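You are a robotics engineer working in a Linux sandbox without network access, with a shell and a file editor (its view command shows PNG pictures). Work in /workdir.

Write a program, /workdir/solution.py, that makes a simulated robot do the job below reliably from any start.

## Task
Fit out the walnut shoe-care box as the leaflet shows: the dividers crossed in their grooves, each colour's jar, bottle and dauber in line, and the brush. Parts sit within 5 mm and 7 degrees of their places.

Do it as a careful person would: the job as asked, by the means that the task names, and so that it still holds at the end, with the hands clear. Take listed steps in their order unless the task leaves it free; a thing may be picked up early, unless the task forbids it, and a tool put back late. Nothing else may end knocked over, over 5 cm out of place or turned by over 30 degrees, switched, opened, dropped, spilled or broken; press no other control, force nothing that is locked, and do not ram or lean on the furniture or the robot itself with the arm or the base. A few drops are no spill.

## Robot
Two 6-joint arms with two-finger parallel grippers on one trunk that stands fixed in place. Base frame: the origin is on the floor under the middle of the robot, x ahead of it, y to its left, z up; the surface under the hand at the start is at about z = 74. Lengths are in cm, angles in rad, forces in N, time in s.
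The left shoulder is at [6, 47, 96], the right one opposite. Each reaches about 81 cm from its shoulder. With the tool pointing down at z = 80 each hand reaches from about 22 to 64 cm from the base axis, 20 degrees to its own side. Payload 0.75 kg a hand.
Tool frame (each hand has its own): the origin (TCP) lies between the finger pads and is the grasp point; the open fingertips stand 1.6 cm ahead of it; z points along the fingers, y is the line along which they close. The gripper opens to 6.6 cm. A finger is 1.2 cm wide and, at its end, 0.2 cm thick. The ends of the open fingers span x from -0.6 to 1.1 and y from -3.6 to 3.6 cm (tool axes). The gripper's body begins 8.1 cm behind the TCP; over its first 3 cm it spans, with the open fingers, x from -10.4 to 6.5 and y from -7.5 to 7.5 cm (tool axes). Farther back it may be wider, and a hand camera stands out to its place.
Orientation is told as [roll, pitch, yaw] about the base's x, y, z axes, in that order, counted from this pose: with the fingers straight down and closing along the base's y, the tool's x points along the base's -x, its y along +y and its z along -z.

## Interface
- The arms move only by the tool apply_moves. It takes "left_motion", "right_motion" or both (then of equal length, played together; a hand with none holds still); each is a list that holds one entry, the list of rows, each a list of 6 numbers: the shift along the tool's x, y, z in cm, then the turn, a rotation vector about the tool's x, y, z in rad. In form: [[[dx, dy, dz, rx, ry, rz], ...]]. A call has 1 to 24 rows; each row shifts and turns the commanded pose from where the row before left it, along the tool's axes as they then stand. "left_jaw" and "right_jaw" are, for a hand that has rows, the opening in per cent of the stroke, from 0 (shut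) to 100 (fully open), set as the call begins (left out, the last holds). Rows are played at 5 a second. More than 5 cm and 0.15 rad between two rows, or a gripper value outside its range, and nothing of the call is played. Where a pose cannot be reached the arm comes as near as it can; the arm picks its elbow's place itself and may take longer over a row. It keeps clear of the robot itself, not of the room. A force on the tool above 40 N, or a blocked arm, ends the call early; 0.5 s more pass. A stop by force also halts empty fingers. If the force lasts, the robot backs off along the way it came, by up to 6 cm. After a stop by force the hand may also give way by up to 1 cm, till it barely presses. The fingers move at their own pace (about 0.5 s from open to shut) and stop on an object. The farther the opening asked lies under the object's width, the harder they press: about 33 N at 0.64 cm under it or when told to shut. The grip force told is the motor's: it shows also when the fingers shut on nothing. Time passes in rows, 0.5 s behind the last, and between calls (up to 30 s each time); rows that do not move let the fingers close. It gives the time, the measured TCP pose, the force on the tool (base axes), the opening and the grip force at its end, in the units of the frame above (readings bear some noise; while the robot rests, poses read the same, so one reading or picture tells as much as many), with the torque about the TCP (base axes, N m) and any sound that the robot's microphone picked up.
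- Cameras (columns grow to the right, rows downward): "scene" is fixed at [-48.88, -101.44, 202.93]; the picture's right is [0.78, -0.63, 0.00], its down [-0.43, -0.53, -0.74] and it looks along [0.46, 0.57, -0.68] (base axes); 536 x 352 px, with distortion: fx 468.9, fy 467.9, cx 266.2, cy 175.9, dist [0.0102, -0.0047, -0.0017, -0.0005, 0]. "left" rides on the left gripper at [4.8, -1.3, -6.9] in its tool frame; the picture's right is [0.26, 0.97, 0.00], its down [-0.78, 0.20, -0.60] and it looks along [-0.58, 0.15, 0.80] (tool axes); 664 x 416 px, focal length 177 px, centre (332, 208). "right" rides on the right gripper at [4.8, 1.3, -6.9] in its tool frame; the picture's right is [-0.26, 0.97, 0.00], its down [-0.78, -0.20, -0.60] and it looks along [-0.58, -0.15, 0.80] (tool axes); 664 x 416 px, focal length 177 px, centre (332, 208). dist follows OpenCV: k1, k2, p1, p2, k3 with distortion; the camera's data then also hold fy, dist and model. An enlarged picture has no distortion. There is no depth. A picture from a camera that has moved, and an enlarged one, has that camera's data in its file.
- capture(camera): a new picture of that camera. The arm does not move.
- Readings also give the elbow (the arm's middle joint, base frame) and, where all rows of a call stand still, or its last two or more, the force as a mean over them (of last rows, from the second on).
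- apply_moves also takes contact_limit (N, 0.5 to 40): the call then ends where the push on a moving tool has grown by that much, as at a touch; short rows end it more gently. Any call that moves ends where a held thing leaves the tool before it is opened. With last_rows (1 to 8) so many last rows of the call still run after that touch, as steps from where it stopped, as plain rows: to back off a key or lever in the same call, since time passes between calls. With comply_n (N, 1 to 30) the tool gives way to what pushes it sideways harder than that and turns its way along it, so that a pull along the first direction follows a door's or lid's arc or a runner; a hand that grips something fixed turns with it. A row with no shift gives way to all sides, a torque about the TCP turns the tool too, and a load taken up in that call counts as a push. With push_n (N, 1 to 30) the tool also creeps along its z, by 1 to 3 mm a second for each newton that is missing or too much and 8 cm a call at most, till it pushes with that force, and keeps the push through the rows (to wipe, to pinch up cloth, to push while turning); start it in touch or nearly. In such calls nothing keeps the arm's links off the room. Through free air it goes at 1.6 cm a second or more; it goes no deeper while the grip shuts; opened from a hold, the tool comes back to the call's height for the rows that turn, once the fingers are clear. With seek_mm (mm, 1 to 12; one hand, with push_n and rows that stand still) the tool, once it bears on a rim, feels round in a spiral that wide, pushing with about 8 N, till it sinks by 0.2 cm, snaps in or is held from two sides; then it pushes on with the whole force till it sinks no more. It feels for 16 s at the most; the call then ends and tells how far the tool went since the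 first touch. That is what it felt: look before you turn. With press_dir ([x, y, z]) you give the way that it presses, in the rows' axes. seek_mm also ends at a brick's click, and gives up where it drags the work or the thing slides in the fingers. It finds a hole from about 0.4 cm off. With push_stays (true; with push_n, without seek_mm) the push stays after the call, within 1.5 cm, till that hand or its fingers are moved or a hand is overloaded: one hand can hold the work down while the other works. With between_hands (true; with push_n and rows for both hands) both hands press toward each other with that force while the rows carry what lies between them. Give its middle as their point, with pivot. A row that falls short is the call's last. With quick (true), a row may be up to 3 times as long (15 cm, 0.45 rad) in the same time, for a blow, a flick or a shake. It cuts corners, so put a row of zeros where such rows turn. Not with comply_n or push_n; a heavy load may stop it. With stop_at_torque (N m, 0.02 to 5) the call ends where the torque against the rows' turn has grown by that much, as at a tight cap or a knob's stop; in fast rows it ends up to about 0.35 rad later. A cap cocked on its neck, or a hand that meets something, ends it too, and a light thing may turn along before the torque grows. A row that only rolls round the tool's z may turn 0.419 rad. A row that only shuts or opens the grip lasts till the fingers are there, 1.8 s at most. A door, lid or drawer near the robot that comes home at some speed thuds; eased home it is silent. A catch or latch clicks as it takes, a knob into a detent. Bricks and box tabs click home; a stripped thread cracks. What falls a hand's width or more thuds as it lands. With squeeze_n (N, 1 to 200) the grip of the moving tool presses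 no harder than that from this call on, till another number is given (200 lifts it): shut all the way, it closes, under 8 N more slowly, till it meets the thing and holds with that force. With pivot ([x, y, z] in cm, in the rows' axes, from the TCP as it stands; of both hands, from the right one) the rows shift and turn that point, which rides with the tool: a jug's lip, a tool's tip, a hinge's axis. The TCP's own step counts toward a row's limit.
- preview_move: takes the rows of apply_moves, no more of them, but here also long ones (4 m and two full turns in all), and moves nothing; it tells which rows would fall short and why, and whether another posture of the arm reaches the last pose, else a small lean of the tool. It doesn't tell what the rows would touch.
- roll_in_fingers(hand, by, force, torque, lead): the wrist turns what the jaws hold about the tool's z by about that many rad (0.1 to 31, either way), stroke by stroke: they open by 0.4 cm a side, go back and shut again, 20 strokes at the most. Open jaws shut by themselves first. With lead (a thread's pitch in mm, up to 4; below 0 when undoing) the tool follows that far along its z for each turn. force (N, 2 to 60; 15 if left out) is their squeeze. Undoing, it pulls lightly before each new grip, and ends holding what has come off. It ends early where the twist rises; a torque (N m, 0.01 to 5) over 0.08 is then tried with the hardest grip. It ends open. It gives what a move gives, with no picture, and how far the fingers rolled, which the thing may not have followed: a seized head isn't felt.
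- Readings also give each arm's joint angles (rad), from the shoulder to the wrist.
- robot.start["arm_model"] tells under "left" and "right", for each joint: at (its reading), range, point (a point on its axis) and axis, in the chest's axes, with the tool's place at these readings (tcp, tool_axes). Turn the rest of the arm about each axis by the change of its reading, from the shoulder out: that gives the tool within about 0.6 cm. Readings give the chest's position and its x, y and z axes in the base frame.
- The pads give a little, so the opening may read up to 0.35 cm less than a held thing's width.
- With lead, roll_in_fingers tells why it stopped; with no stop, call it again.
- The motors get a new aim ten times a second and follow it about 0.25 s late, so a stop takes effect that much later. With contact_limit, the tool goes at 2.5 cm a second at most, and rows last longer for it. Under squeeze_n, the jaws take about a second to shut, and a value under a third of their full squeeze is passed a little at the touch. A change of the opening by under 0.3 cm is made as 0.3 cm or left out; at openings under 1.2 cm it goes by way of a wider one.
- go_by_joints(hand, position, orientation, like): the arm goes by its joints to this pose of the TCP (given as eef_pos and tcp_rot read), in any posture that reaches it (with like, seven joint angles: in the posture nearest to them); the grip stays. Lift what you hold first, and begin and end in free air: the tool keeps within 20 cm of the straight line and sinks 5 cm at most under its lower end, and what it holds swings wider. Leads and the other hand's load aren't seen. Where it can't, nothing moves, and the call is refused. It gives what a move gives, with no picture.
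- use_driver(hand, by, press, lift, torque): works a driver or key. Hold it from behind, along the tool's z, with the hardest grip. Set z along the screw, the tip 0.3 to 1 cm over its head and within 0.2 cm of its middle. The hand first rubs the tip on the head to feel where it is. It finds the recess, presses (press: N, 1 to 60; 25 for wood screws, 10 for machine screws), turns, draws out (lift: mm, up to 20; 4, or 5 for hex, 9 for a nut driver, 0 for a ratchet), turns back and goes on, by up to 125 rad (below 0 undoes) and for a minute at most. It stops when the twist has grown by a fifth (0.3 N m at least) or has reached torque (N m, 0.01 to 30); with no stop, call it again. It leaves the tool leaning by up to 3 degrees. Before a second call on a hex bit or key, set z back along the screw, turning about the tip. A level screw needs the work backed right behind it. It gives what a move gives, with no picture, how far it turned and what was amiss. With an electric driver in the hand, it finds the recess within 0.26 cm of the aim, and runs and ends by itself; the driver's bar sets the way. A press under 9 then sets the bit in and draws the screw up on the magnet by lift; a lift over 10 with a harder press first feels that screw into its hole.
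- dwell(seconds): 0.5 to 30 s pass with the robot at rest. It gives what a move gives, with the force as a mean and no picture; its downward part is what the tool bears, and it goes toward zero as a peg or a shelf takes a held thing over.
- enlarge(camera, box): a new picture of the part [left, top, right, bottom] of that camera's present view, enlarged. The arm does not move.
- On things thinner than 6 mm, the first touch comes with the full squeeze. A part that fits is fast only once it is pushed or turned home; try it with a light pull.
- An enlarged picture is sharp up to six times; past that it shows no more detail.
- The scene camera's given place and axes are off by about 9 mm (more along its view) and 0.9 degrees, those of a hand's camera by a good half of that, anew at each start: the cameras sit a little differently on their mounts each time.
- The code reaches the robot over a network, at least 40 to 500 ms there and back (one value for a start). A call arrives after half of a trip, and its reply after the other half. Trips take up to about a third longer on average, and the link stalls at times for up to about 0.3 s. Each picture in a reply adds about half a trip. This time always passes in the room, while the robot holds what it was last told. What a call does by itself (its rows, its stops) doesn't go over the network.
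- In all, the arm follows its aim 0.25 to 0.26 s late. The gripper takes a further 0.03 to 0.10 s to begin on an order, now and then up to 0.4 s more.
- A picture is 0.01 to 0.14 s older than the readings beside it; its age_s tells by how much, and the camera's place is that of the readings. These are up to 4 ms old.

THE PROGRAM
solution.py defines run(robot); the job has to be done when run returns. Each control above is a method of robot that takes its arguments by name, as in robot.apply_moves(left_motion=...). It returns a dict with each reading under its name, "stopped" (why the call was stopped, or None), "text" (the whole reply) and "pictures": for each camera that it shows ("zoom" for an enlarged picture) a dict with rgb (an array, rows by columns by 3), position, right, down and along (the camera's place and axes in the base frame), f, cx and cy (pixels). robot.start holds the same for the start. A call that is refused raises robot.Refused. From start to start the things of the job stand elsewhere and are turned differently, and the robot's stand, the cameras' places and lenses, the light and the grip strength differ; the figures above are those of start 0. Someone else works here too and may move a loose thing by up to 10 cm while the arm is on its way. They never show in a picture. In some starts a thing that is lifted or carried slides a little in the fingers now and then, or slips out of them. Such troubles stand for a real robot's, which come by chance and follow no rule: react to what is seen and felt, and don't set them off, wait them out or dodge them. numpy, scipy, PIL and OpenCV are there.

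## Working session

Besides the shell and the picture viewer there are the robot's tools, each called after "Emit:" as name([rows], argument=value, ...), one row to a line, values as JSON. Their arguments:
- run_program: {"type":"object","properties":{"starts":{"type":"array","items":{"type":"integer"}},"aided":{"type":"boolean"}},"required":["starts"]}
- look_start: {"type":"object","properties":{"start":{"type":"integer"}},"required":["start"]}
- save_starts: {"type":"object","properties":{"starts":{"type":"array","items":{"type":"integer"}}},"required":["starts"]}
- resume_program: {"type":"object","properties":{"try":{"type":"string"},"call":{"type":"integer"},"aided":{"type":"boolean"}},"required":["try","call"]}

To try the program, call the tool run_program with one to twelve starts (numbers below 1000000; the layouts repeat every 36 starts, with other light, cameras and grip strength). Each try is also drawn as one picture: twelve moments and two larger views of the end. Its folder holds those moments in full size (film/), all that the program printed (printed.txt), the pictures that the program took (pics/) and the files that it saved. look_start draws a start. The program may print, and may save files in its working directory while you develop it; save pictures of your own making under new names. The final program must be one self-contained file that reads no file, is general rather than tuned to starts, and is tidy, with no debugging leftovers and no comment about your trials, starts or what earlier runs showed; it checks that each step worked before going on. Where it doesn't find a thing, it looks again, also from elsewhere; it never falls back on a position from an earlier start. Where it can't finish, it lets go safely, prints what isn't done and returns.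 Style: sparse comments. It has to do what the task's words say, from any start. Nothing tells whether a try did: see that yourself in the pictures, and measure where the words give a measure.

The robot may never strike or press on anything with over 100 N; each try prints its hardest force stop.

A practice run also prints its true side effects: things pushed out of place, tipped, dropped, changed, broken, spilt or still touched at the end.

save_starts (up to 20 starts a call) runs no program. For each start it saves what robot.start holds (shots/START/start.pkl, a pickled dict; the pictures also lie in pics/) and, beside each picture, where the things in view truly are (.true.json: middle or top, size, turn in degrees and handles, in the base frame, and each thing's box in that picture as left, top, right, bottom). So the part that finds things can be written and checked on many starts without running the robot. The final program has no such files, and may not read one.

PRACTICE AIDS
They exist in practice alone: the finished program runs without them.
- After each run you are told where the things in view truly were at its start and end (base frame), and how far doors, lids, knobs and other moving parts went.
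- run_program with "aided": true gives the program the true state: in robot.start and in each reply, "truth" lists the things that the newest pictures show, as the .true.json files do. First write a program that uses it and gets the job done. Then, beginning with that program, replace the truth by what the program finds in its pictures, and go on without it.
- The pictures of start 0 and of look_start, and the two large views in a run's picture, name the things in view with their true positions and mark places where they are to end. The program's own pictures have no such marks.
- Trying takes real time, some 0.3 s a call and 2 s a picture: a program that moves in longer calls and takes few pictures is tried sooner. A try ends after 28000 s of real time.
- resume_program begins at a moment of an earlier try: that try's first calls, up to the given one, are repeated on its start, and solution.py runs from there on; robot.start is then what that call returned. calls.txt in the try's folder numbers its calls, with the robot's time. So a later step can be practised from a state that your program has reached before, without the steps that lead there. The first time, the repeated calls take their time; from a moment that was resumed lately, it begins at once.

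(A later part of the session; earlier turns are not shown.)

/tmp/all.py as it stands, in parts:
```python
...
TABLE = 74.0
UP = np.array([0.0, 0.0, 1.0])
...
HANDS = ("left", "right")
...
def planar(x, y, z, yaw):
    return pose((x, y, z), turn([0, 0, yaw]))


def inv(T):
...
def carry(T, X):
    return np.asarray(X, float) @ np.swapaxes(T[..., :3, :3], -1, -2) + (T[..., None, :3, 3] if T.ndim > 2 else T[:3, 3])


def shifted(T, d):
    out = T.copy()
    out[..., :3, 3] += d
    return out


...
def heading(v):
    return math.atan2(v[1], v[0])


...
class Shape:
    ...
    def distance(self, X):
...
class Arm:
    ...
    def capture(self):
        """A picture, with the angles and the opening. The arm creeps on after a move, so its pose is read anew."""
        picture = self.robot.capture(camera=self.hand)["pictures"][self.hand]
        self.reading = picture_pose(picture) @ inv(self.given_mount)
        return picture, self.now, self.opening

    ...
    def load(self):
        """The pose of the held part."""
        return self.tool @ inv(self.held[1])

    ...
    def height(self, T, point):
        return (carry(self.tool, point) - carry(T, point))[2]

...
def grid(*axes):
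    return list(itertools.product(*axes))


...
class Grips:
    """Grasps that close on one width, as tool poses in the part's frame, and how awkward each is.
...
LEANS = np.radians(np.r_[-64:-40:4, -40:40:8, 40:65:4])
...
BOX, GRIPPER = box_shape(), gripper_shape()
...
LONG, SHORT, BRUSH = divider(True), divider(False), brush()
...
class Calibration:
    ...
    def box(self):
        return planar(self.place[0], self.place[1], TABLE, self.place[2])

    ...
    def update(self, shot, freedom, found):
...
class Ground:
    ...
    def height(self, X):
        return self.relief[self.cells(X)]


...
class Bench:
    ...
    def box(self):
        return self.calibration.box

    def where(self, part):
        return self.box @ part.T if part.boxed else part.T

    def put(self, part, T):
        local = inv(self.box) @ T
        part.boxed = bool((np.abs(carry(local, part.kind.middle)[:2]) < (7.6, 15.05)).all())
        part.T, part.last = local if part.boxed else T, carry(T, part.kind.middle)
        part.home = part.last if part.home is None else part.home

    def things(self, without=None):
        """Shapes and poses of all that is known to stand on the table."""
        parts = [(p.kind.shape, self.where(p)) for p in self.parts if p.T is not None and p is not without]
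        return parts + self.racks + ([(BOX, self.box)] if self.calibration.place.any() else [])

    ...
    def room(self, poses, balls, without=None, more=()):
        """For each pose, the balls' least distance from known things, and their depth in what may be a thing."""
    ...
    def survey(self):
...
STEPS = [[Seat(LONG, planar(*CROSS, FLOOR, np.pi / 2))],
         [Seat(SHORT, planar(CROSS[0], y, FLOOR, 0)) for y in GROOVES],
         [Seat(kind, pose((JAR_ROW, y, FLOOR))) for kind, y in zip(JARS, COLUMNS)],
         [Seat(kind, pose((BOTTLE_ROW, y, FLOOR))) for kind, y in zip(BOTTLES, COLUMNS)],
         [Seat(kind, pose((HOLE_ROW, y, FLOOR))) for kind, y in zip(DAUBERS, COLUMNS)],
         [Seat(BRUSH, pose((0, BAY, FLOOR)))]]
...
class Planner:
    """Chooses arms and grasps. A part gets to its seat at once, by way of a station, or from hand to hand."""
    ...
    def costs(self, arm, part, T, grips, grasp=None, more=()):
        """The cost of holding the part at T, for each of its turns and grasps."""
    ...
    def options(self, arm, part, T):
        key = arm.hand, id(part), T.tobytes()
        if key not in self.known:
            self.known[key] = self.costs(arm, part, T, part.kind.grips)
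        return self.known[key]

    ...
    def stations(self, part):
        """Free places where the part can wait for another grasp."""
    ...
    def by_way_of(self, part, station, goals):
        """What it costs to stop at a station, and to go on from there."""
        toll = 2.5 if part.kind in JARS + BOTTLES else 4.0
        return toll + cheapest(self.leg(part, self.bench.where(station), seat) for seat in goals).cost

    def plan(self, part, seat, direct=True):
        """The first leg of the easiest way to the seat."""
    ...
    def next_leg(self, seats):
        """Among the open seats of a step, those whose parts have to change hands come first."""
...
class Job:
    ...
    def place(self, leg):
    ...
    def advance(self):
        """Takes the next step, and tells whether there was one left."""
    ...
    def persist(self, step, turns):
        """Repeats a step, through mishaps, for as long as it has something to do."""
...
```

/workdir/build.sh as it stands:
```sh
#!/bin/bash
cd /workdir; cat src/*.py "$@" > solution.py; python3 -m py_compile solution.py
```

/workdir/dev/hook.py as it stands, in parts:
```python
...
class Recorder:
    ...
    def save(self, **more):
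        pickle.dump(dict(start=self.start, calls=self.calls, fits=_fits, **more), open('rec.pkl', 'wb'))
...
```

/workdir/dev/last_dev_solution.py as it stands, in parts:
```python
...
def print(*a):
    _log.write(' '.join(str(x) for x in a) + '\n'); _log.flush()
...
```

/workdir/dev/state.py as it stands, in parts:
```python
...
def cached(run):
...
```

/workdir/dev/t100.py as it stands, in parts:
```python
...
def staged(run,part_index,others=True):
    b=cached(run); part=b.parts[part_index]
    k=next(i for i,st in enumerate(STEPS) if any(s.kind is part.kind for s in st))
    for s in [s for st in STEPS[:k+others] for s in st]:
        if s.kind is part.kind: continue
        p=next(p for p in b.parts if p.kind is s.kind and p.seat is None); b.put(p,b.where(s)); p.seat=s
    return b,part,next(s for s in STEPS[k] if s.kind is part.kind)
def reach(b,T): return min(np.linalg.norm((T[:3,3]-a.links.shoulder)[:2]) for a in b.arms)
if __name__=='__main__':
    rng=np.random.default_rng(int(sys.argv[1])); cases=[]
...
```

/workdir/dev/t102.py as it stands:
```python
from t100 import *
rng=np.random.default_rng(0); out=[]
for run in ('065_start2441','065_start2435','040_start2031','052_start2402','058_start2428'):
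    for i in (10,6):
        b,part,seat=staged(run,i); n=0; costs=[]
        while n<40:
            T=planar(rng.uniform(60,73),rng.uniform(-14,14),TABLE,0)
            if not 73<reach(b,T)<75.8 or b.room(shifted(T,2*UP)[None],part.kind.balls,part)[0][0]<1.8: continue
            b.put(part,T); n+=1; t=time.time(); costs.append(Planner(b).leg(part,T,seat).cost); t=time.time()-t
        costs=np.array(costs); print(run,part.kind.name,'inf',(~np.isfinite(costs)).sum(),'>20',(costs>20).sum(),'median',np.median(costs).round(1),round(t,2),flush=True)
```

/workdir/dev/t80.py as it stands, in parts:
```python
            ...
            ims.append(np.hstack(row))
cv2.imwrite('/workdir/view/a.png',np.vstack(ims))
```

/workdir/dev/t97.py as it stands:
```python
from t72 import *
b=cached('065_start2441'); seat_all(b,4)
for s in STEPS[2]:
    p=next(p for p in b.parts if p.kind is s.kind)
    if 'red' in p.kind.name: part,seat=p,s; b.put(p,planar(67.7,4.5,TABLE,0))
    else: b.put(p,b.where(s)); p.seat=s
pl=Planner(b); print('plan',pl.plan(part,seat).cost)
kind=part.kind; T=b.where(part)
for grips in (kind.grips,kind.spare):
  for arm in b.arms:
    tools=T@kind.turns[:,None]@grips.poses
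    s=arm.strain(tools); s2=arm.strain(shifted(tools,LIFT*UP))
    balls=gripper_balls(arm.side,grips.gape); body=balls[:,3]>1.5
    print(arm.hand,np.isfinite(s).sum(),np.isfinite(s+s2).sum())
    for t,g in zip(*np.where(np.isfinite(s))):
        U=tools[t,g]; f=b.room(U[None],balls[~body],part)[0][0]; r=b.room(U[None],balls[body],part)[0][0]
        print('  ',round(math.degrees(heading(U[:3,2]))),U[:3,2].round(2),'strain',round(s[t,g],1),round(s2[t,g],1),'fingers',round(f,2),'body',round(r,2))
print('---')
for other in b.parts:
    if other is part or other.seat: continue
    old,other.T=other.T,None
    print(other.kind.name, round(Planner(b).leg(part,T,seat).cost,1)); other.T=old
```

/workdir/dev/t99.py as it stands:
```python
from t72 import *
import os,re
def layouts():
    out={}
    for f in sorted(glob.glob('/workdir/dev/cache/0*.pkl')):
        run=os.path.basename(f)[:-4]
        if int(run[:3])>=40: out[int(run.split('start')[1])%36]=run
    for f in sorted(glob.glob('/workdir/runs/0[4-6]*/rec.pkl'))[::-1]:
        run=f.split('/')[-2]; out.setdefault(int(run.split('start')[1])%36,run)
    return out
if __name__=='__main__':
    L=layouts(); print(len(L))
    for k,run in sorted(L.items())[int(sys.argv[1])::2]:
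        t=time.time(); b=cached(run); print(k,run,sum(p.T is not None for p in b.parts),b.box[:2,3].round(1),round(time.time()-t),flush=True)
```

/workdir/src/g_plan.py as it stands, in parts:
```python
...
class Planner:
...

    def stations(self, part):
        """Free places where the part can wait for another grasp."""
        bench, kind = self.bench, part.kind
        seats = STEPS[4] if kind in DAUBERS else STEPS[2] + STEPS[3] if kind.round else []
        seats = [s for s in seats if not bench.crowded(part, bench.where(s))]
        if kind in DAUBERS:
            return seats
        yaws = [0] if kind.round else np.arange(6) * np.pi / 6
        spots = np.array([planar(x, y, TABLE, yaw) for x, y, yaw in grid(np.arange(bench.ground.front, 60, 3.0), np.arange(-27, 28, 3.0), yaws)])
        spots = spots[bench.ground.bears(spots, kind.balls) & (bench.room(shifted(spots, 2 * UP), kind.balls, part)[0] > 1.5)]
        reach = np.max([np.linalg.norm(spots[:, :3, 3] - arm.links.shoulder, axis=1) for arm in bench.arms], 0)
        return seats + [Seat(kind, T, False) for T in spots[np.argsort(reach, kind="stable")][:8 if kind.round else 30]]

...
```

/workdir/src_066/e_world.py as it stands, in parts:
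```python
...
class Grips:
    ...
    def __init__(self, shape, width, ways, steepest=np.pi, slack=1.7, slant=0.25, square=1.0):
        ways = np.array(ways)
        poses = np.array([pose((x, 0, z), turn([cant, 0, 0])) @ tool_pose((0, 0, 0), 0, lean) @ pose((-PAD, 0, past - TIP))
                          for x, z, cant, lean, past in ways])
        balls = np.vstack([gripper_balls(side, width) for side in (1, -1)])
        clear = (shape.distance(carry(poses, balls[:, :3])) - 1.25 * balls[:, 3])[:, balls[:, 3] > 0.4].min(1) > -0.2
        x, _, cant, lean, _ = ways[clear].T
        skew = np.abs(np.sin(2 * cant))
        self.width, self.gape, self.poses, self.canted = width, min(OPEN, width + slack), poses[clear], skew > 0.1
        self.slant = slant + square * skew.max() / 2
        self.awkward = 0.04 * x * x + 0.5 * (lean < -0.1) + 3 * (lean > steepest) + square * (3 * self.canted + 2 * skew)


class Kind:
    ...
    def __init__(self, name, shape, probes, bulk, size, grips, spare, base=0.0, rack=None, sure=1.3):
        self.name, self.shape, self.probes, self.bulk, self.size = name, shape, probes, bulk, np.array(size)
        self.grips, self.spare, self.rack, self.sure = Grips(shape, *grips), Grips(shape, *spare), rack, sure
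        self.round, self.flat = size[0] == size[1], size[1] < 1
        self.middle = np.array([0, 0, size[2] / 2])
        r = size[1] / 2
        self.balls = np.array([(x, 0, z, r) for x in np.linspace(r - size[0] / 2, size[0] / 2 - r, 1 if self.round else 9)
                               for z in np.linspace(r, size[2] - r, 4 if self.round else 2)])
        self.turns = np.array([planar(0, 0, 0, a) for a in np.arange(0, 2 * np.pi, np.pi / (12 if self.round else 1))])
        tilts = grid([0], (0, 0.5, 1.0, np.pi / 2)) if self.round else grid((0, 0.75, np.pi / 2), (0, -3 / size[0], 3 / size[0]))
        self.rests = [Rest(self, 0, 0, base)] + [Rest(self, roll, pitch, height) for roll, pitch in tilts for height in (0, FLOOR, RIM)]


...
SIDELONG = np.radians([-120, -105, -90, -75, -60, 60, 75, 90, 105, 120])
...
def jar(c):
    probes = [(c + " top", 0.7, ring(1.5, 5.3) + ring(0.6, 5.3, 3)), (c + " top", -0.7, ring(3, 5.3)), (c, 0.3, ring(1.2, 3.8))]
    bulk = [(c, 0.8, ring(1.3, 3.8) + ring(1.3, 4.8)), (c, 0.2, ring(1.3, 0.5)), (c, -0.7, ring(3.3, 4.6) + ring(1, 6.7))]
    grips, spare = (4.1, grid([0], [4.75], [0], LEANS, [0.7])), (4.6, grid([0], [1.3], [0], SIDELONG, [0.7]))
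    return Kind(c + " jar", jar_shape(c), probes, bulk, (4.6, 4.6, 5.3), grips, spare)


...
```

```bash
cd /workdir/dev && export OMP_NUM_THREADS=1 OPENBLAS_NUM_THREADS=1 && sed -n '/^def jar_shape/,/^def dauber_shape/p;/^def gripper_balls/,/^def /p' ../src/b_shapes.py && cat > t103.py <<'E'
from t100 import *
rng=np.random.default_rng(0); res=collections.defaultdict(list)
fine=np.radians(np.r_[-70:-43:2,44:71:2])
fam={'now':(24,grid([0],[4.75],[0],LEANS,[0.7])),
 'az':(72,grid([0],[4.75],[0],LEANS,[0.7])),
 'lean':(24,grid([0],[4.75],[0],fine,[0.7])),
 'shallow':(24,grid([0],[4.75],[0],LEANS,[0.35])),
 'shallow+lean':(24,grid([0],[4.75],[0],fine,[0.35])),
 'high':(24,grid([0],[5.05],[0],LEANS,[0.7])),
 'high+shallow+lean':(24,grid([0],[4.95],[0],fine,[0.4])),
 'cant':(24,grid([0],[4.75],[-.2,.2],LEANS,[0.7]))}
for run in ('065_start2441','065_start2435','040_start2031','052_start2402','058_start2428'):
    b,part,seat=staged(run,10); n=0; kind=part.kind
    while n<30:
        T=planar(rng.uniform(60,73),rng.uniform(-14,14),TABLE,0)
        if not 73<reach(b,T)<75.8 or b.room(shifted(T,2*UP)[None],part.kind.balls,part)[0][0]<1.8: continue
        b.put(part,T); n+=1
        for name,(turns,ways) in fam.items():
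            kind.turns=np.array([planar(0,0,0,a) for a in np.arange(turns)*2*np.pi/turns])
            if not hasattr(kind,'g'+name): setattr(kind,'g'+name,Grips(kind.shape,4.1,ways))
            kind.grips=getattr(kind,'g'+name)
            res[name].append(min(Planner(b).costs(a,part,T,kind.grips).min() for a in b.arms))
        res['reach'].append(reach(b,T)); res['behind'].append(T[0,3]-b.box[0,3])
for name in fam:
    c=np.minimum(res[name],res['now']); print(name,'inf',(~np.isfinite(c)).sum(),'>25',(c>25).sum())
c=np.array(res['now']); print(np.c_[res['reach'],res['behind'],res['high+shallow+lean']][~np.isfinite(c)].round(1).tolist())
E
timeout 500 python3 t103.py
```

```text
def jar_shape(colour):
    s = Shape()
    s.lathe([(0, 0), (2.1, 0), (2.3, 0.25), (2.3, 3.35), (2.05, 3.7), (2.05, 5.3), (0, 5.3)],
            [colour + " labelled"] * 3 + [colour] * 3)
    s.cylinders = [(2.28, 0.2, 3.35), (2.04, 0, 5.3)]
    return s


def bottle_shape(colour):
    s = Shape()
    s.lathe([(0, 0), (2.05, 0), (2.25, 0.25), (2.25, 5.0), (1.75, 5.85), (1.15, 6.35), (1.15, 8.4), (0, 8.4)],
            [colour + " labelled"] * 3 + [colour] * 2 + ["white"] * 2)
    s.cylinders = [(2.23, 0.2, 5.0), (1.73, 0, 5.85), (1.14, 0, 8.4)]
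    return s


def dauber_shape(colour):
def gripper_balls(side, opening):
    """Rows of x, y, z and radius in the tool's frame."""
    balls = [(4.9, -1.3 * side, -7.9, 1.9), (3.5, -1.0 * side, -10.0, 1.6), (-5, 0, -10.8, 2.8), (-8, 0, -10.8, 2.8),
             (0, 0, -9.6, 2.6), (0, 0, -14, 4), (0, 0, -19, 4), (-5, 0, -15, 3)]
    for sign in (1, -1):
        balls += [(0, sign * (opening / 2 + 2.6), -6, 2.3), (0, sign * 5.2, -9.6, 2.6)]
        for d in (0.05, 0.8, 1.7, 2.8, 4.0, 5.2):
            r = 0.05 + 0.15 * d
            for x in np.linspace(r - 0.5 - 0.326 * d, 0.5 + 0.227 * d - r, 2 if d < 1 else 3):
                balls.append((PAD + x, sign * (opening / 2 + 0.06 + 0.239 * d), TIP - d, r))
    return np.array(balls)
now inf 25 >25 48
az inf 18 >25 37
lean inf 24 >25 44
shallow inf 2 >25 20
shallow+lean inf 2 >25 20
high inf 19 >25 38
high+shallow+lean inf 2 >25 13
cant inf 19 >25 36
[[74.9, 21.5, inf], [75.5, 18.8, 8.8], [75.4, 15.1, 10.4], [75.0, 21.3, inf], [75.8, 20.1, 13.5], [75.6, 15.8, 38.3], [75.7, 20.8, 10.8], [75.7, 16.1, 39.4], [75.5, 16.5, 11.2], [75.5, 17.2, 11.2], [75.8, 20.4, 11.4], [75.6, 14.5, 39.4], [75.3, 18.8, 38.3], [75.6, 15.9, 40.0], [75.8, 14.3, 40.3], [75.7, 12.0, 38.6], [75.7, 15.0, 39.4], [75.6, 13.6, 38.4], [75.5, 17.8, 39.0], [75.7, 20.7, 10.4], [75.5, 14.2, 11.2], [75.4, 14.6, 10.4], [75.7, 21.8, 9.8], [75.4, 15.1, 10.5], [75.8, 17.9, 12.9]]
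```

```bash
cd /workdir && python3 - <<'E'
p='src/e_world.py'; s=open(p).read()
def rep(a,b):
    global s
    assert s.count(a)==1,a
    s=s.replace(a,b)
rep("        x, _, cant, lean, _ = ways[clear].T\n","        x, _, cant, lean, self.past = ways[clear].T\n")
rep("        self.round, self.flat = size[0] == size[1], size[1] < 1\n","        self.grips.awkward += 10 * (0.7 - self.grips.past)\n        self.round, self.flat = size[0] == size[1], size[1] < 1\n")
rep('''    grips, spare = (4.1, grid([0], [4.75], [0], LEANS, [0.7])), (4.6, grid([0], [1.3], [0], SIDELONG, [0.7]))
''','''    outstretched = grid([0], [4.95], [0], np.radians(np.arange(46, 63, 2)), [0.4])
    grips, spare = (4.1, grid([0], [4.75], [0], LEANS, [0.7]) + outstretched), (4.6, grid([0], [1.3], [0], SIDELONG, [0.7]))
''')
open(p,'w').write(s)
E
cd dev; export OMP_NUM_THREADS=1 OPENBLAS_NUM_THREADS=1; timeout 200 python3 t102.py | grep jar; python3 t97.py | head -1; cd ..; ./build.sh dev/hook.py dev/main_exp.py
```

```text
065_start2441 red jar inf 2 >20 5 median 8.3 0.09
065_start2435 red jar inf 0 >20 4 median 8.7 0.07
040_start2031 red jar inf 0 >20 4 median 9.4 0.08
052_start2402 red jar inf 0 >20 1 median 8.7 0.09
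058_start2428 red jar inf 0 >20 0 median 7.2 0.06
plan 11.670049705054772
```

Emit:
run_program(starts=[3233], aided=true)

```text
start 3233: the program ran to its end; ended at 1130 s after 521 calls; force stops 0; side effects: none; picture: runs/068_start3233/film.png
truly, at the start (base frame, cm): walnut shoe-care box middle [51.5, 1.8, 76.2], turned -90.0 degrees; long divider middle [36.5, 1.4, 76.5], turned -105.0 degrees; short divider middle [41.7, -22.3, 76.5], turned -5.0 degrees; short divider middle [41.3, -26.5, 76.5], turned -5.0 degrees; short divider middle [41.0, -30.7, 76.5], turned -5.0 degrees; black polish jar middle [73.8, 32.1, 76.6], turned 17.0 degrees; black tint bottle middle [38.9, 23.5, 78.2], turned -109.0 degrees; black dauber middle [66.5, -27.9, 79.8], turned -96.0 degrees; brown polish jar middle [49.3, 34.0, 76.6], turned -9.0 degrees; brown tint bottle middle [60.0, 31.2, 78.2], turned -109.0 degrees; brown dauber middle [58.2, -27.0, 79.8], turned -96.0 degrees; red polish jar middle [64.8, -4.8, 76.6], turned 105.0 degrees; red tint bottle middle [61.2, 23.5, 78.2], turned -68.0 degrees; red dauber middle [54.0, -26.6, 79.8], turned -96.0 degrees; blue polish jar middle [50.2, 26.1, 76.6], turned 157.0 degrees; blue tint bottle middle [65.3, 15.5, 78.2], turned 55.0 degrees
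truly, at the end (base frame, cm): walnut shoe-care box middle [51.4, 1.8, 76.2], turned -90.0 degrees; long divider middle [50.4, 4.6, 76.7], turned -90.0 degrees; short divider middle [50.3, -1.2, 76.7], turned 0.0 degrees; short divider middle [50.4, 4.6, 76.7], turned 0.0 degrees; short divider middle [50.3, 10.4, 76.7], turned 180.0 degrees; black polish jar middle [47.7, 13.3, 77.6], turned -103.0 degrees; black tint bottle middle [53.2, 13.3, 79.2], turned -79.0 degrees; black dauber middle [57.7, 13.3, 80.2], turned -36.0 degrees; brown polish jar middle [47.6, 7.6, 77.6], turned -40.0 degrees; brown tint bottle middle [53.4, 7.4, 79.2], turned -124.0 degrees; brown dauber middle [57.6, 7.5, 80.2], turned -157.0 degrees; red polish jar middle [47.6, 1.7, 77.6], turned 165.0 degrees; red tint bottle middle [53.3, 1.7, 79.2], turned -53.0 degrees; red dauber middle [57.7, 1.7, 80.2], turned -171.0 degrees; blue polish jar middle [47.7, -4.3, 77.6], turned -113.0 degrees; blue tint bottle middle [53.4, -4.1, 79.2], turned 55.0 degrees
```

```bash
cd /workdir && grep -nE "MISHAP|MISSING|pick|find red jar|Not in|Trace|fitted" runs/068_start3233/log.txt | cut -c1-170
```

```text
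47:   find red jar 1 1.73 0 [64.68 -4.85 76.55  0.    0.    1.  ]
54:  pick long divider left lean 16 cost 0.8  
77:  pick short divider right lean 24 cost 1.6  
94:  pick short divider right lean 44 cost 4.4  
111:  pick short divider right lean 0 cost 5.8 relay 
125:  pick short divider left lean 24 cost 1.0  
150:  pick red jar right lean 44 cost 2.5  
165:  pick black jar left lean 40 cost 1.6  
179:  pick blue jar left lean 32 cost 0.8  
194:  pick brown jar left lean 8 cost 0.1  
216:  pick blue bottle left lean 40 cost 1.4  
231:  pick red bottle left lean 32 cost 0.7  
246:  pick brown bottle left lean 24 cost 0.3  
261:  pick black bottle left lean 16 cost 0.2  
284:  pick black dauber right lean 32 cost 8.1 relay 
302:  pick black dauber left lean -48 cost 3.2  
323:  pick brown dauber right lean -52 cost 5.1  
344:  pick red dauber right lean -44 cost 2.5  
365:  pick blue dauber right lean 32 cost 1.0  
391:  pick brush right lean 8 cost 2.0  
423:The box is fitted out.
```

Emit:
save_starts(starts=[3233])

```text
shots/3233: start.pkl, pics/000_scene.true.json, pics/000_right.true.json, pics/000_left.true.json
```

```bash
cd /workdir && cat > dev/main_resume.py <<'E'
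def run(robot):
    np.set_printoptions(suppress=True, linewidth=200)
    start = dict(pickle.load(open('/workdir/shots/3233/start.pkl', 'rb')))
    start.update(robot.dwell(seconds=1.0))
    start['pictures'] = {h: robot.capture(camera=h)['pictures'][h] for h in HANDS}
    robot = Recorder(robot); robot.start = start
    try:
        job = Job(robot); b = job.bench
        b.survey(); b.racks = [r for r in b.racks if r[0] not in (LONG.rack, SHORT.rack)]
        for s in STEPS[0] + STEPS[1] + STEPS[2]:
            if 'red' not in s.kind.name:
                p = next(p for p in b.parts if p.kind is s.kind and p.seat is None); b.put(p, b.where(s)); p.seat = s
        job.checked += STEPS[:2]
        job.persist(lambda: STEPS[2] not in job.checked and job.advance(), 20)
        job.persist(job.finish, 4)
    except Exception:
        print(traceback.format_exc())
    robot.save()
E
./build.sh dev/hook.py dev/main_resume.py; sed -n 240,250p runs/067_start3233/calls.txt
```

```text
240 538.8 s apply_moves
241 540.0 s apply_moves
242 542.8 s apply_moves
243 544.2 s apply_moves
244 546.4 s apply_moves
245 548.2 s apply_moves
246 548.5 s capture
247 552.3 s apply_moves
248 552.6 s capture
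249 556.7 s apply_moves
250 557.0 s capture
```

Emit:
resume_program(try="067_start3233", call=246, aided=true)

```text
start 3233: the program ran to its end; ended at 754 s after 82 calls; force stops 0; side effects: none; picture: runs/070_start3233/film.png
truly, at the start (base frame, cm): walnut shoe-care box middle [51.5, 1.8, 76.2], turned -90.0 degrees; long divider middle [36.5, 1.4, 76.5], turned -105.0 degrees; short divider middle [41.7, -22.3, 76.5], turned -5.0 degrees; short divider middle [41.3, -26.5, 76.5], turned -5.0 degrees; short divider middle [41.0, -30.7, 76.5], turned -5.0 degrees; black polish jar middle [73.8, 32.1, 76.6], turned 17.0 degrees; black tint bottle middle [38.9, 23.5, 78.2], turned -109.0 degrees; black dauber middle [66.5, -27.9, 79.8], turned -96.0 degrees; brown polish jar middle [49.3, 34.0, 76.6], turned -9.0 degrees; brown tint bottle middle [60.0, 31.2, 78.2], turned -109.0 degrees; brown dauber middle [58.2, -27.0, 79.8], turned -96.0 degrees; red polish jar middle [64.8, -4.8, 76.6], turned 105.0 degrees; red tint bottle middle [61.2, 23.5, 78.2], turned -68.0 degrees; red dauber middle [54.0, -26.6, 79.8], turned -96.0 degrees; blue polish jar middle [50.2, 26.1, 76.6], turned 157.0 degrees; blue tint bottle middle [65.3, 15.5, 78.2], turned 55.0 degrees
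truly, at the end (base frame, cm): walnut shoe-care box middle [51.5, 1.8, 76.2], turned -90.0 degrees; long divider middle [50.4, 4.5, 76.7], turned -90.0 degrees; short divider middle [50.3, -1.2, 76.7], turned 0.0 degrees; short divider middle [50.3, 4.6, 76.7], turned 0.0 degrees; short divider middle [50.3, 10.3, 76.7], turned 180.0 degrees; black polish jar middle [47.4, 13.2, 77.6], turned -103.0 degrees; black tint bottle middle [38.9, 23.5, 78.2], turned -109.0 degrees; black dauber middle [66.5, -27.9, 79.8], turned -96.0 degrees; brown polish jar middle [47.6, 7.3, 77.6], turned -40.0 degrees; brown tint bottle middle [60.0, 31.2, 78.2], turned -109.0 degrees; brown dauber middle [58.2, -27.0, 79.8], turned -96.0 degrees; red polish jar middle [47.4, 1.4, 77.6], turned 137.0 degrees; red tint bottle middle [61.2, 23.5, 78.2], turned -68.0 degrees; red dauber middle [54.0, -26.6, 79.8], turned -96.0 degrees; blue polish jar middle [47.7, -4.4, 77.6], turned -112.0 degrees; blue tint bottle middle [65.3, 15.5, 78.2], turned 55.0 degrees
```

```bash
cd /workdir && ls -d runs/069*; grep -v "box fit\|call " runs/069*/log.txt | cut -c1-170 | tail -50
```

```text
ls: cannot access 'runs/069*': No such file or directory
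grep: runs/069*/log.txt: No such file or directory
```

```bash
cd /workdir && ls -d runs/07*; grep -v "box fit\|call " runs/070*/log.txt | cut -c1-170 | tail -22; python3 dev/endcheck.py <<'E'
3224|41.7 -10.3 -87|40.5 -7.6 76.7 -88|40.8 -13.3 76.7 3 40.5 -7.6 76.7 3 40.3 -1.7 76.7 3|37.4 0.8 77.6 43.1 1.3 79.2 47.4 1.5 80.2|37.8 -4.5 77.6 43.4 -4.4 79.2 47.6 -4.3 80.2|37.9 -10.7 77.6 43.7 -10.2 79.2 47.9 -10.1 80.2|38.3 -16.4 77.6 44.0 -16.2 79.2
3225|42.2 -6.5 -94|41.3 -3.7 76.7 -94|40.9 -9.5 76.7 -4 41.3 -3.7 76.7 -4 41.7 2.1 76.7 176|39.1 5.0 77.6 44.7 4.9 79.2 49.1 4.5 80.2|38.8 -0.8 77.6 44.5 -1.2 79.2 48.8 -1.3 80.2|38.3 -6.4 77.6 44.1 -6.7 79.2 48.4 -7.1 80.2|37.8 -12.2 77.6 43.7 -12.4 79.2
3226|49.1 -14.3 -91|48.0 -11.6 76.7 -91|48.0 -17.3 76.7 -1 48.0 -11.6 76.7 -1 48.1 -5.8 76.7 179|45.4 -2.8 77.6 51.2 -3.0 79.2 55.4 -2.9 80.2|45.2 -8.6 77.6 51.0 -8.6 79.2 55.3 -8.7 80.2|45.1 -14.6 77.6 51.0 -14.4 79.2 55.4 -14.6 80.2|45.0 -20.1 77.6 51.0 -20.2 79.2
3227|52.2 1.3 -89|51.1 4.0 76.7 -89|51.1 3.9 76.7 1 51.2 -1.8 76.7 -179 51.0 9.8 76.7 1|48.2 12.5 77.6 53.8 12.7 79.2 58.2 12.7 80.2|48.4 6.6 77.6 54.0 6.9 79.2 58.3 6.9 80.2|48.5 1.0 77.6 54.3 1.0 79.2 58.5 1.3 80.2|48.4 -4.6 77.6 54.2 -4.7 79.2
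3228|46.2 2.6 -91|45.2 5.4 76.7 -91|45.1 -0.3 76.7 179 45.2 5.5 76.7 179 45.2 11.2 76.7 -1|42.5 14.1 77.6 48.2 14.2 79.2 52.6 14.1 80.2|42.4 8.2 77.6 48.4 8.2 79.2 52.6 8.3 80.2|42.2 2.6 77.6 48.1 2.5 79.2 52.4 2.5 80.2|42.4 -3.5 77.6 48.1 -3.3 79.2
3229|43.0 0.7 -88.5|41.8 3.4 76.7 -89|42.0 -2.4 76.7 2 41.8 3.3 76.7 -179 41.7 9.2 76.7 -178|38.9 12.0 77.6 44.4 12.2 79.2 49.0 12.3 80.2|39.0 6.1 77.6 44.8 6.2 79.2 49.1 6.5 80.2|39.1 0.4 77.6 44.7 0.6 79.2 49.4 0.8 80.2|39.1 -5.5 77.6 44.9 -5.1 79.2
3230|51.5 -9.8 -93|50.6 -7.0 76.7 -93|50.2 -12.7 76.7 -3 50.5 -6.9 76.7 177 50.8 -1.2 76.7 177|48.2 1.8 77.6 53.8 1.5 79.2 58.2 1.4 80.2|47.8 -3.7 77.6 53.8 -3.9 79.2 57.9 -4.5 80.2|47.6 -9.9 77.6 53.5 -10.0 79.2 57.7 -10.2 80.2|47.4 -15.7 77.6 53.2 -15.6 79.2
3231|46.7 -12.8 -91|45.7 -10.0 76.7 -91|45.5 -15.8 76.7 -1 45.7 -10.0 76.7 -1 45.8 -4.2 76.7 -1|43.1 -1.3 77.6 48.9 -1.6 79.2 53.2 -1.4 80.2|42.8 -7.0 77.6 48.9 -7.3 79.2 53.1 -7.3 80.2|42.9 -12.9 77.6 48.7 -13.1 79.2 53.0 -13.2 80.2|42.6 -18.6 77.6 48.5 -18.6 79.2
3232|41.5 -7.0 -91|40.5 -4.3 76.7 -91|40.4 -10.1 76.7 -1 40.4 -4.3 76.7 179 40.5 1.5 76.7 179|37.7 4.6 77.6 43.4 4.4 79.2 47.9 4.4 80.2|37.7 -1.4 77.6 43.4 -1.5 79.2 47.7 -1.4 80.2|37.8 -7.4 77.6 43.5 -7.4 79.2 47.7 -7.2 80.2|37.4 -12.9 77.6 43.3 -13.2 79.2
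3234|41.9 -12.5 -89|40.8 -9.8 76.7 -89|40.9 -15.5 76.7 1 40.8 -9.8 76.7 1 40.8 -4.0 76.7 -179|38.0 -1.4 77.6 43.6 -1.1 79.2 48.1 -0.9 80.2|38.0 -6.8 77.6 43.7 -6.8 79.2 48.1 -6.7 80.2|38.1 -12.9 77.6 43.8 -12.5 79.2 48.1 -12.6 80.2|38.1 -18.5 77.6 44.1 -18.5 79.2
3235|40.8 -1.6 -93|39.8 1.3 76.7 -93|39.5 -4.5 76.7 -3 39.8 1.2 76.7 177 40.1 7.1 76.7 177|37.5 10.0 77.6 43.3 10.0 79.2 47.6 9.6 80.2|37.1 4.3 77.6 43.0 3.9 79.2 47.3 3.8 80.2|36.9 -1.5 77.6 42.5 -1.8 79.2 47.0 -2.0 80.2|36.8 -7.6 77.6 42.4 -7.6 79.2
E
```

```text
runs/070_start3233
   find black jar 1 0.0 0 [21.92 21.83 76.64  0.    0.    1.  ]
   find brown jar 1 0.0 0 [41.31 56.51 76.59  0.    0.    1.  ]
   find red jar 1 1.72 0 [67.68  4.46 76.59  0.    0.    1.  ]
   find blue jar 1 0.0 0 [63.31 15.73 76.47  0.    0.    1.  ]
   find black dauber 1 1.37 0 [ 66.41 -28.    79.81   0.     0.     1.  ]
   find brown dauber 1 1.1 0 [ 58.06 -27.1   79.81   0.     0.     1.  ]
   find red dauber 1 1.33 0 [ 53.92 -26.63  79.76   0.     0.     1.  ]
   find blue dauber 1 1.4 0 [ 62.23 -27.55  79.81   0.     0.     1.  ]
   find brush 1 1.92 0 [ 59.06 -19.65  76.47   0.     0.     1.  ]
   find brown dauber 1 1.1 0 [ 58.07 -27.12  79.73   0.     0.     1.  ]
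  pick red jar left lean 52 cost 12.1  
  confirm red jar left score 0.37 off [ 0.07 -0.07 -0.06  0.    0.    0.  ]
   down [ 0.008 -0.02   0.041 -0.002 -0.002  0.002]
   opening 3.92 [-0.012 -0.03   0.061 -0.003  0.001  0.   ]
   lifted [0.29, 0.29] 101 [ 0.     0.042 -0.197 -0.004 -0.011  0.003]
   held [0.25, 0.29] 104 [ 0.116 -0.041 -0.093  0.004  0.046 -0.003]
   down [0.027 0.134 0.08  0.006 0.001 0.003]
  placed red jar [-0.01 -0.23 -0.11 -0.01  0.01  0.  ]
  inspect black jar 0.46 [0.237 0.059]
  inspect brown jar 0.57 [0.13  0.031]
  inspect red jar 0.54 [0.208 0.04 ]
  inspect blue jar 0.6 [0.249 0.023]
3224 True True [(0.29, 'blue jar'), (0.32, 'black jar'), (0.54, 'brown jar')] divider turn 1.0
3225 True True [(0.23, 'black jar'), (0.24, 'brown bottle'), (0.3, 'brown jar')] divider turn 0.0
3226 True True [(0.15, 'black bottle'), (0.22, 'blue bottle'), (0.23, 'red jar')] divider turn 0.0
3227 True True [(0.31, 'red jar'), (0.35, 'red bottle'), (0.41, 'brown jar')] divider turn 0.0
3228 True True [(0.22, 'blue bottle'), (0.3, 'brown bottle'), (0.38, 'blue jar')] divider turn 0.0
3229 True True [(0.21, 'brown jar'), (0.22, 'red dauber'), (0.25, 'brown bottle')] divider turn 0.5
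3230 True True [(0.27, 'blue jar'), (0.32, 'blue bottle'), (0.41, 'brown bottle')] divider turn 0.0
3231 True True [(0.24, 'red bottle'), (0.3, 'black bottle'), (0.32, 'brown bottle')] divider turn 0.0
3232 True True [(0.24, 'blue bottle'), (0.3, 'red bottle'), (0.44, 'red jar')] divider turn 0.0
3234 True True [(0.27, 'red jar'), (0.31, 'blue bottle'), (0.41, 'black jar')] divider turn 0.0
3235 True True [(0.12, 'red jar'), (0.28, 'black bottle'), (0.41, 'blue jar')] divider turn 0.0
```

```bash
cd /workdir/dev && cat endcheck2.py; cat > t104.py <<'E'
from t100 import *
rng=np.random.default_rng(int(sys.argv[1]))
edge=np.array([(x,y,3,0.1) for x in (-7.6,7.6) for y in np.linspace(-15,15,13)]+[(x,y,3,0.1) for x in np.linspace(-7.6,7.6,7) for y in (-15,15)])
edge=np.vstack([edge,edge*(1,1,0,1)+(0,0,0.7,0)])
for k,run in sorted(layouts().items())[int(sys.argv[1])::2]:
    n=0; b0=cached(run)
    for _ in range(300):
        a,r=rng.uniform(0,6.28),rng.uniform(3,10); place=b0.calibration.place+(r*np.cos(a),r*np.sin(a),rng.uniform(-.1,.1))
        T=planar(place[0],place[1],TABLE,place[2]); X=carry(T,edge[:,:3])
        if min(sh.distance(carry(inv(W),X)).min() for sh,W in b0.things() if sh is not BOX)<0.5 or (b0.ground.height(X)>6).any(): continue
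        b=cached(run); b.calibration.place=place; n+=1; bad=[]; worst=0
        for s in [s for st in STEPS for s in st]:
            p=next((p for p in b.parts if p.kind is s.kind and p.seat is None),None)
            if p.T is not None:
                pl=Planner(b); leg=pl.leg(p,b.where(p),s)
                if leg.cost>25:
                    leg=pl.plan(p,s)
                    alone=min((pl.options(a,p,b.where(s))).min() for a in b.arms)
                    if leg.cost>25 or alone>25: bad.append((s.kind.name,round(float(leg.cost),1),round(float(alone),1)))
                worst=max(worst,leg.cost)
            b.put(p,b.where(s)); p.seat=s
        print(k,b0.box[:2,3].round(1),place[:2].round(1),round(float(worst),1),bad,flush=True)
        if n==4: break
E
export OMP_NUM_THREADS=1 OPENBLAS_NUM_THREADS=1; (timeout 540 python3 t104.py 0 > /tmp/l0.txt 2>&1 &) ; timeout 540 python3 t104.py 1 > /tmp/l1.txt 2>&1; sleep 15; cat /tmp/l0.txt /tmp/l1.txt | wc -l; cat /tmp/l0.txt /tmp/l1.txt | grep -v "\[\]$"
python3 - <<'E'
import numpy as np
from scipy.optimize import least_squares
ref=np.array([(0,0),(-1.1,2.75),(-1.1,-3.05),(-1.1,2.75),(-1.1,8.55),(6.2,11.45),(6.2,5.65),(6.2,-.15)])
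obs=np.array([(41.7,-10.3),(40.5,-7.6),(40.8,-13.3),(40.5,-7.6),(40.3,-1.7),(47.4,1.5),(47.6,-4.3),(47.9,-10.1)])
R=lambda a:np.array([[np.cos(a),-np.sin(a)],[np.sin(a),np.cos(a)]])
p=least_squares(lambda p:(ref@R(p[2]).T+p[:2]-obs).ravel(),[41.7,-10.3,0]).x
print(p[:2],np.degrees(p[2])-90); o=(np.array([37.8,-4.5])-p[:2])@R(p[2])-(-4,5.65); print(o,np.linalg.norm(o))
E
```

```text
"""lines: start bx by yaw ; name x y z ; ..."""
import sys,numpy as np
cols=dict(zip(('black','brown','red','blue'),(11.45,5.65,-0.15,-5.95)))
rows=dict(jar=(-4,77.65),bottle=(1.8,79.2),dauber=(6.2,80.2))
for line in sys.stdin:
    if not line.strip(): continue
    head,*items=line.split(';'); s,bx,by,yaw=map(float,head.split())
    a=np.radians(yaw+90); R=np.array([[np.cos(a),np.sin(a)],[-np.sin(a),np.cos(a)]])
    out=[]
    for it in items:
        w=it.split(); p=np.array([float(x) for x in w[-3:]]); l=np.r_[R@(p[:2]-(bx,by)),p[2]]
        if w[0]=='long': S=[(-1.1,2.75,76.7)]
        elif w[0]=='short': S=[(-1.1,y,76.7) for y in (8.55,2.75,-3.05)]
        elif w[0]=='brush': print('  brush local',l.round(2)); continue
        else: S=[(rows[w[1]][0],cols[w[0]],rows[w[1]][1])]
        out.append((round(float(min(np.linalg.norm(l-np.array(x)) for x in S)),2),' '.join(w[:-3])))
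    print(int(s),len(out),sorted(out)[-3:])
144
2 [43.6 -3.1] [51.8  0.4] inf [('black jar', inf, 0.0)]
12 [42.9 -3.8] [45.3  3.2] inf [('brush', inf, 1.1)]
14 [42.3 -8.9] [ 43.7 -17.6] inf [('short divider', inf, inf), ('brush', inf, 1.7)]
14 [42.3 -8.9] [52.  -6.8] inf [('brush', inf, 7.6)]
14 [42.3 -8.9] [ 44.  -11.4] 54.9 [('brush', 54.9, 4.3)]
24 [45.9  2.4] [44.2  5. ] inf [('short divider', inf, 0.0)]
5 [47.5 -8.9] [52.2 -9. ] 40.7 [('brush', 40.7, 33.5)]
23 [52.3  0.9] [61.5  3.7] inf [('long divider', inf, inf)]
23 [52.3  0.9] [51.7  4.2] inf [('short divider', inf, 0.0), ('short divider', inf, 0.1)]
25 [43.3  1.3] [47.8 -7.3] inf [('brush', inf, 1.0)]
31 [40.9 -1.7] [41.5  2.6] inf [('short divider', inf, 0.0)]
31 [40.9 -1.7] [42.8  0.9] inf [('short divider', inf, 0.0)]
31 [40.9 -1.7] [45.8 -1.1] inf [('short divider', inf, 0.0)]
31 [40.9 -1.7] [44.9 -1.1] inf [('short divider', inf, 0.0)]
33 [49.5 -3.3] [44.4  3.2] inf [('brush', inf, 1.0)]
[ 41.72636525 -10.24727643] -87.3430315319225
[0.34427777 0.27310943] 0.43944959084682017
```

```bash
cd /workdir/dev && cat > t105.py <<'E'
from t100 import *
def simulate(b):
    notes=[]; pl=Planner(b)
    for step in STEPS:
        for _ in range(16):
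            seats=[s for s in step if not any(p.seat is s for p in b.parts) and any(p.kind is s.kind and p.T is not None and not p.seat for p in b.parts)]
            if not seats: break
            leg=pl.next_leg(seats)
            if leg is None:
                for s in seats:
                    p=next((p for p in b.parts if p.kind is s.kind and p.seat is None and p.T is not None),None)
                    if p is None: continue
                    notes.append(('NONE',s.kind.name,'pick',round(float(min(pl.options(a,p,b.where(p)).min() for a in b.arms)),1),'seat',round(float(min(pl.options(a,p,b.where(s)).min() for a in b.arms)),1),p.last[:2].round(1).tolist()))
                    b.put(p,b.where(s)); p.seat=s
                continue
            p=leg.part
            if leg.cost>25 or leg.seat is None: notes.append((p.kind.name,round(float(leg.cost),1),'lift' if leg.seat is None else ''))
            if leg.seat is None:
                s=next(s for s in seats if s.kind is p.kind); b.put(p,b.where(s)); p.seat=s
            else: b.put(p,b.where(leg.seat)@leg.turns[1]); p.seat=None if leg.relay else leg.seat
        else: notes.append('LOOP')
    return notes
if __name__=='__main__':
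  rng=np.random.default_rng(int(sys.argv[1]))
  X0=np.array(grid(np.linspace(-7.6,7.6,9),np.linspace(-15,15,16),(0.7,3)))
  for k,run in sorted(layouts().items())[int(sys.argv[1])::2]:
    n=0; b0=cached(run)
    for _ in range(300):
        a,r=rng.uniform(0,6.28),rng.uniform(3,10); place=b0.calibration.place+(r*np.cos(a),r*np.sin(a),rng.uniform(-.1,.1))
        X=carry(planar(place[0],place[1],TABLE,place[2]),X0)
        if min(sh.distance(carry(inv(W),X)).min() for sh,W in b0.things() if sh is not BOX)<1.0 or (b0.ground.height(X)>6).any(): continue
        b=cached(run); b.calibration.place=place; n+=1
        print(k,run,b0.box[:2,3].round(1),place.round(2).tolist(),simulate(b),flush=True)
        if n==4: break
E
export OMP_NUM_THREADS=1 OPENBLAS_NUM_THREADS=1; (timeout 540 python3 t105.py 0 > /tmp/l0.txt 2>&1 &) ; timeout 540 python3 t105.py 1 > /tmp/l1.txt 2>&1; sleep 25; cat /tmp/l0.txt /tmp/l1.txt | wc -l; cat /tmp/l0.txt /tmp/l1.txt | grep -v "\[\]$"
```

```text
138
3 054_start2415 [51.4 -3.5] [59.73, -5.0, -0.0] [('black dauber', 13.6, 'lift')]
5 048_start2345 [47.5 -8.9] [52.31, -8.95, -2.98] [('brush', 40.6, ''), ('brush', 36.6, '')]
15 040_start2031 [53.7  6.8] [58.37, 10.67, -0.07] [('brown dauber', 13.9, 'lift'), ('red dauber', 13.8, 'lift'), ('blue dauber', 13.6, 'lift')]
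15 040_start2031 [53.7  6.8] [58.95, 7.08, 0.1] [('brown dauber', 13.9, 'lift'), ('red dauber', 13.8, 'lift')]
23 065_start2435 [52.3  0.9] [50.08, 3.52, 0.02] [('NONE', 'short divider', 'pick', 0.0, 'seat', 0.0, [42.6, -26.6])]
23 065_start2435 [52.3  0.9] [51.52, 3.89, -0.0] [('NONE', 'short divider', 'pick', 0.0, 'seat', 0.0, [43.3, -18.2]), ('NONE', 'short divider', 'pick', 0.0, 'seat', 0.1, [42.6, -26.6])]
23 065_start2435 [52.3  0.9] [49.31, 2.99, 0.08] [('NONE', 'short divider', 'pick', 0.0, 'seat', 0.0, [42.6, -26.6])]
31 066_start2443 [40.9 -1.7] [44.53, -3.02, -0.15] [('NONE', 'short divider', 'pick', 0.1, 'seat', 0.0, [27.7, -33.5])]
31 066_start2443 [40.9 -1.7] [44.42, -1.07, -0.11] [('NONE', 'short divider', 'pick', 0.1, 'seat', 0.0, [27.7, -33.5])]
31 066_start2443 [40.9 -1.7] [41.56, 1.57, -0.07] [('NONE', 'short divider', 'pick', 0.1, 'seat', 0.0, [27.7, -33.5])]
33 054_start2409 [49.5 -3.3] [45.13, -2.21, -3.18] [('NONE', 'brush', 'pick', 0.3, 'seat', 1.5, [70.0, -31.8])]
33 054_start2409 [49.5 -3.3] [56.88, -7.77, -3.1] [('brush', 42.2, ''), ('brush', 36.9, '')]
33 054_start2409 [49.5 -3.3] [56.42, -6.6, -3.17] [('brush', 42.3, ''), ('brush', 37.0, '')]
```

```bash
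cd /workdir/dev && cat > t106.py <<'E'
from t105 import *
ims=[]
for run,place,xy,idx in (('065_start2435',[50.08,3.52,0.02],(42.6,-26.6),2),('066_start2443',[44.42,-1.07,-0.11],(27.7,-33.5),2),('054_start2409',[45.13,-2.21,-3.18],(70,-31.8),16)):
    b=cached(run); b.calibration.place=np.array(place)
    part=min(b.parts,key=lambda p:np.linalg.norm(p.last[:2]-xy))
    for s in [s for st in STEPS for s in st][:1 if idx==2 else 16]:
        p=next(p for p in b.parts if p.kind is s.kind and p.seat is None); b.put(p,b.where(s)); p.seat=s
    pl=Planner(b); st=pl.stations(part); print(run,'front',b.ground.front,'stations',len(st),[ (s.T[:2,3].round().tolist(),round(math.degrees(heading(s.T[:3,0])))) for s in st])
    seats=STEPS[1] if idx==2 else STEPS[-1]
    print('  direct',[round(float(pl.leg(part,b.where(part),s).cost),1) for s in seats],'first',[round(float(pl.leg(part,b.where(part),s).cost),1) for s in st])
    print('  on',[[round(float(pl.by_way_of(part,s,[g])),1) for g in seats] for s in st])
    im=np.clip(b.ground.bare*60,0,255).astype(np.uint8)[::-1,::-1]; ims.append(np.hstack([im,np.clip(b.ground.relief*10,0,255).astype(np.uint8)[::-1,::-1]]))
cv2.imwrite('/workdir/view/a.png',np.vstack(ims))
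E
timeout 300 python3 t106.py
```

```text
065_start2435 front 36.6535289569559 stations 6 [([52.0, 27.0], 0), ([55.0, 27.0], 0), ([55.0, 27.0], 30), ([55.0, 27.0], 150), ([58.0, 27.0], 0), ([58.0, 27.0], 150)]
  direct [inf, 7.6, 2.0] first [inf, inf, inf, inf, inf, inf]
  on [[4.4, 4.5, 5.9], [4.4, 4.6, 5.5], [4.6, 4.9, 6.8], [4.4, 5.2, 11.9], [4.4, 4.6, 5.6], [4.4, 4.5, 5.8]]
066_start2443 front 26.549471705741063 stations 30 [([33.0, -21.0], 0), ([57.0, -6.0], 60), ([60.0, -3.0], 0), ([60.0, -3.0], 30), ([60.0, -3.0], 60), ([36.0, -21.0], 0), ([36.0, -21.0], 150), ([36.0, 21.0], 150), ([60.0, -6.0], 0), ([60.0, -6.0], 30), ([60.0, -6.0], 60), ([60.0, -6.0], 120), ([60.0, -6.0], 150), ([39.0, -21.0], 0), ([57.0, -9.0], 60), ([57.0, -9.0], 90), ([57.0, -9.0], 120), ([54.0, -12.0], 90), ([33.0, 24.0], 90), ([42.0, -21.0], 0), ([60.0, -9.0], 0), ([60.0, -9.0], 30), ([60.0, -9.0], 60), ([60.0, -9.0], 90), ([60.0, -9.0], 120), ([60.0, -9.0], 150), ([57.0, -12.0], 60), ([57.0, -12.0], 90), ([57.0, -12.0], 120), ([57.0, 12.0], 120)]
  direct [inf, 2.3, 0.7] first [0.5, 2.1, 39.2, 7.3, 4.9, 0.5, 0.6, inf, 32.3, 3.5, 3.0, inf, inf, 0.5, 1.4, 2.4, inf, 1.0, inf, 0.5, 3.4, 2.0, 2.5, 35.1, inf, inf, 1.1, 2.0, inf, inf]
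  on [[inf, 5.4, 4.6], [inf, 5.2, 4.8], [inf, 8.2, 8.3], [inf, 5.5, 5.3], [inf, 5.6, 5.5], [inf, 5.5, 4.5], [inf, 5.4, 4.5], [4.6, 4.8, 5.4], [inf, 5.9, 5.8], [inf, 5.4, 5.1], [inf, 5.3, 5.2], [inf, inf, inf], [inf, inf, inf], [inf, 5.5, 4.5], [inf, 5.2, 4.7], [inf, 5.6, 5.5], [inf, inf, inf], [inf, 5.3, 4.6], [4.6, 4.7, 5.3], [inf, 5.5, 4.5], [inf, 5.4, 5.3], [inf, 5.2, 4.8], [inf, 5.3, 5.0], [inf, 7.0, 7.0], [inf, inf, inf], [inf, inf, inf], [inf, 5.2, 4.6], [inf, 5.4, 5.1], [inf, inf, inf], [5.1, 5.1, 5.7]]
054_start2409 front 26.269658166999786 stations 3 [([38.0, 18.0], 0), ([41.0, 18.0], 0), ([59.0, 18.0], 60)]
  direct [inf] first [inf, inf, inf]
  on [[5.8], [5.8], [inf]]
```

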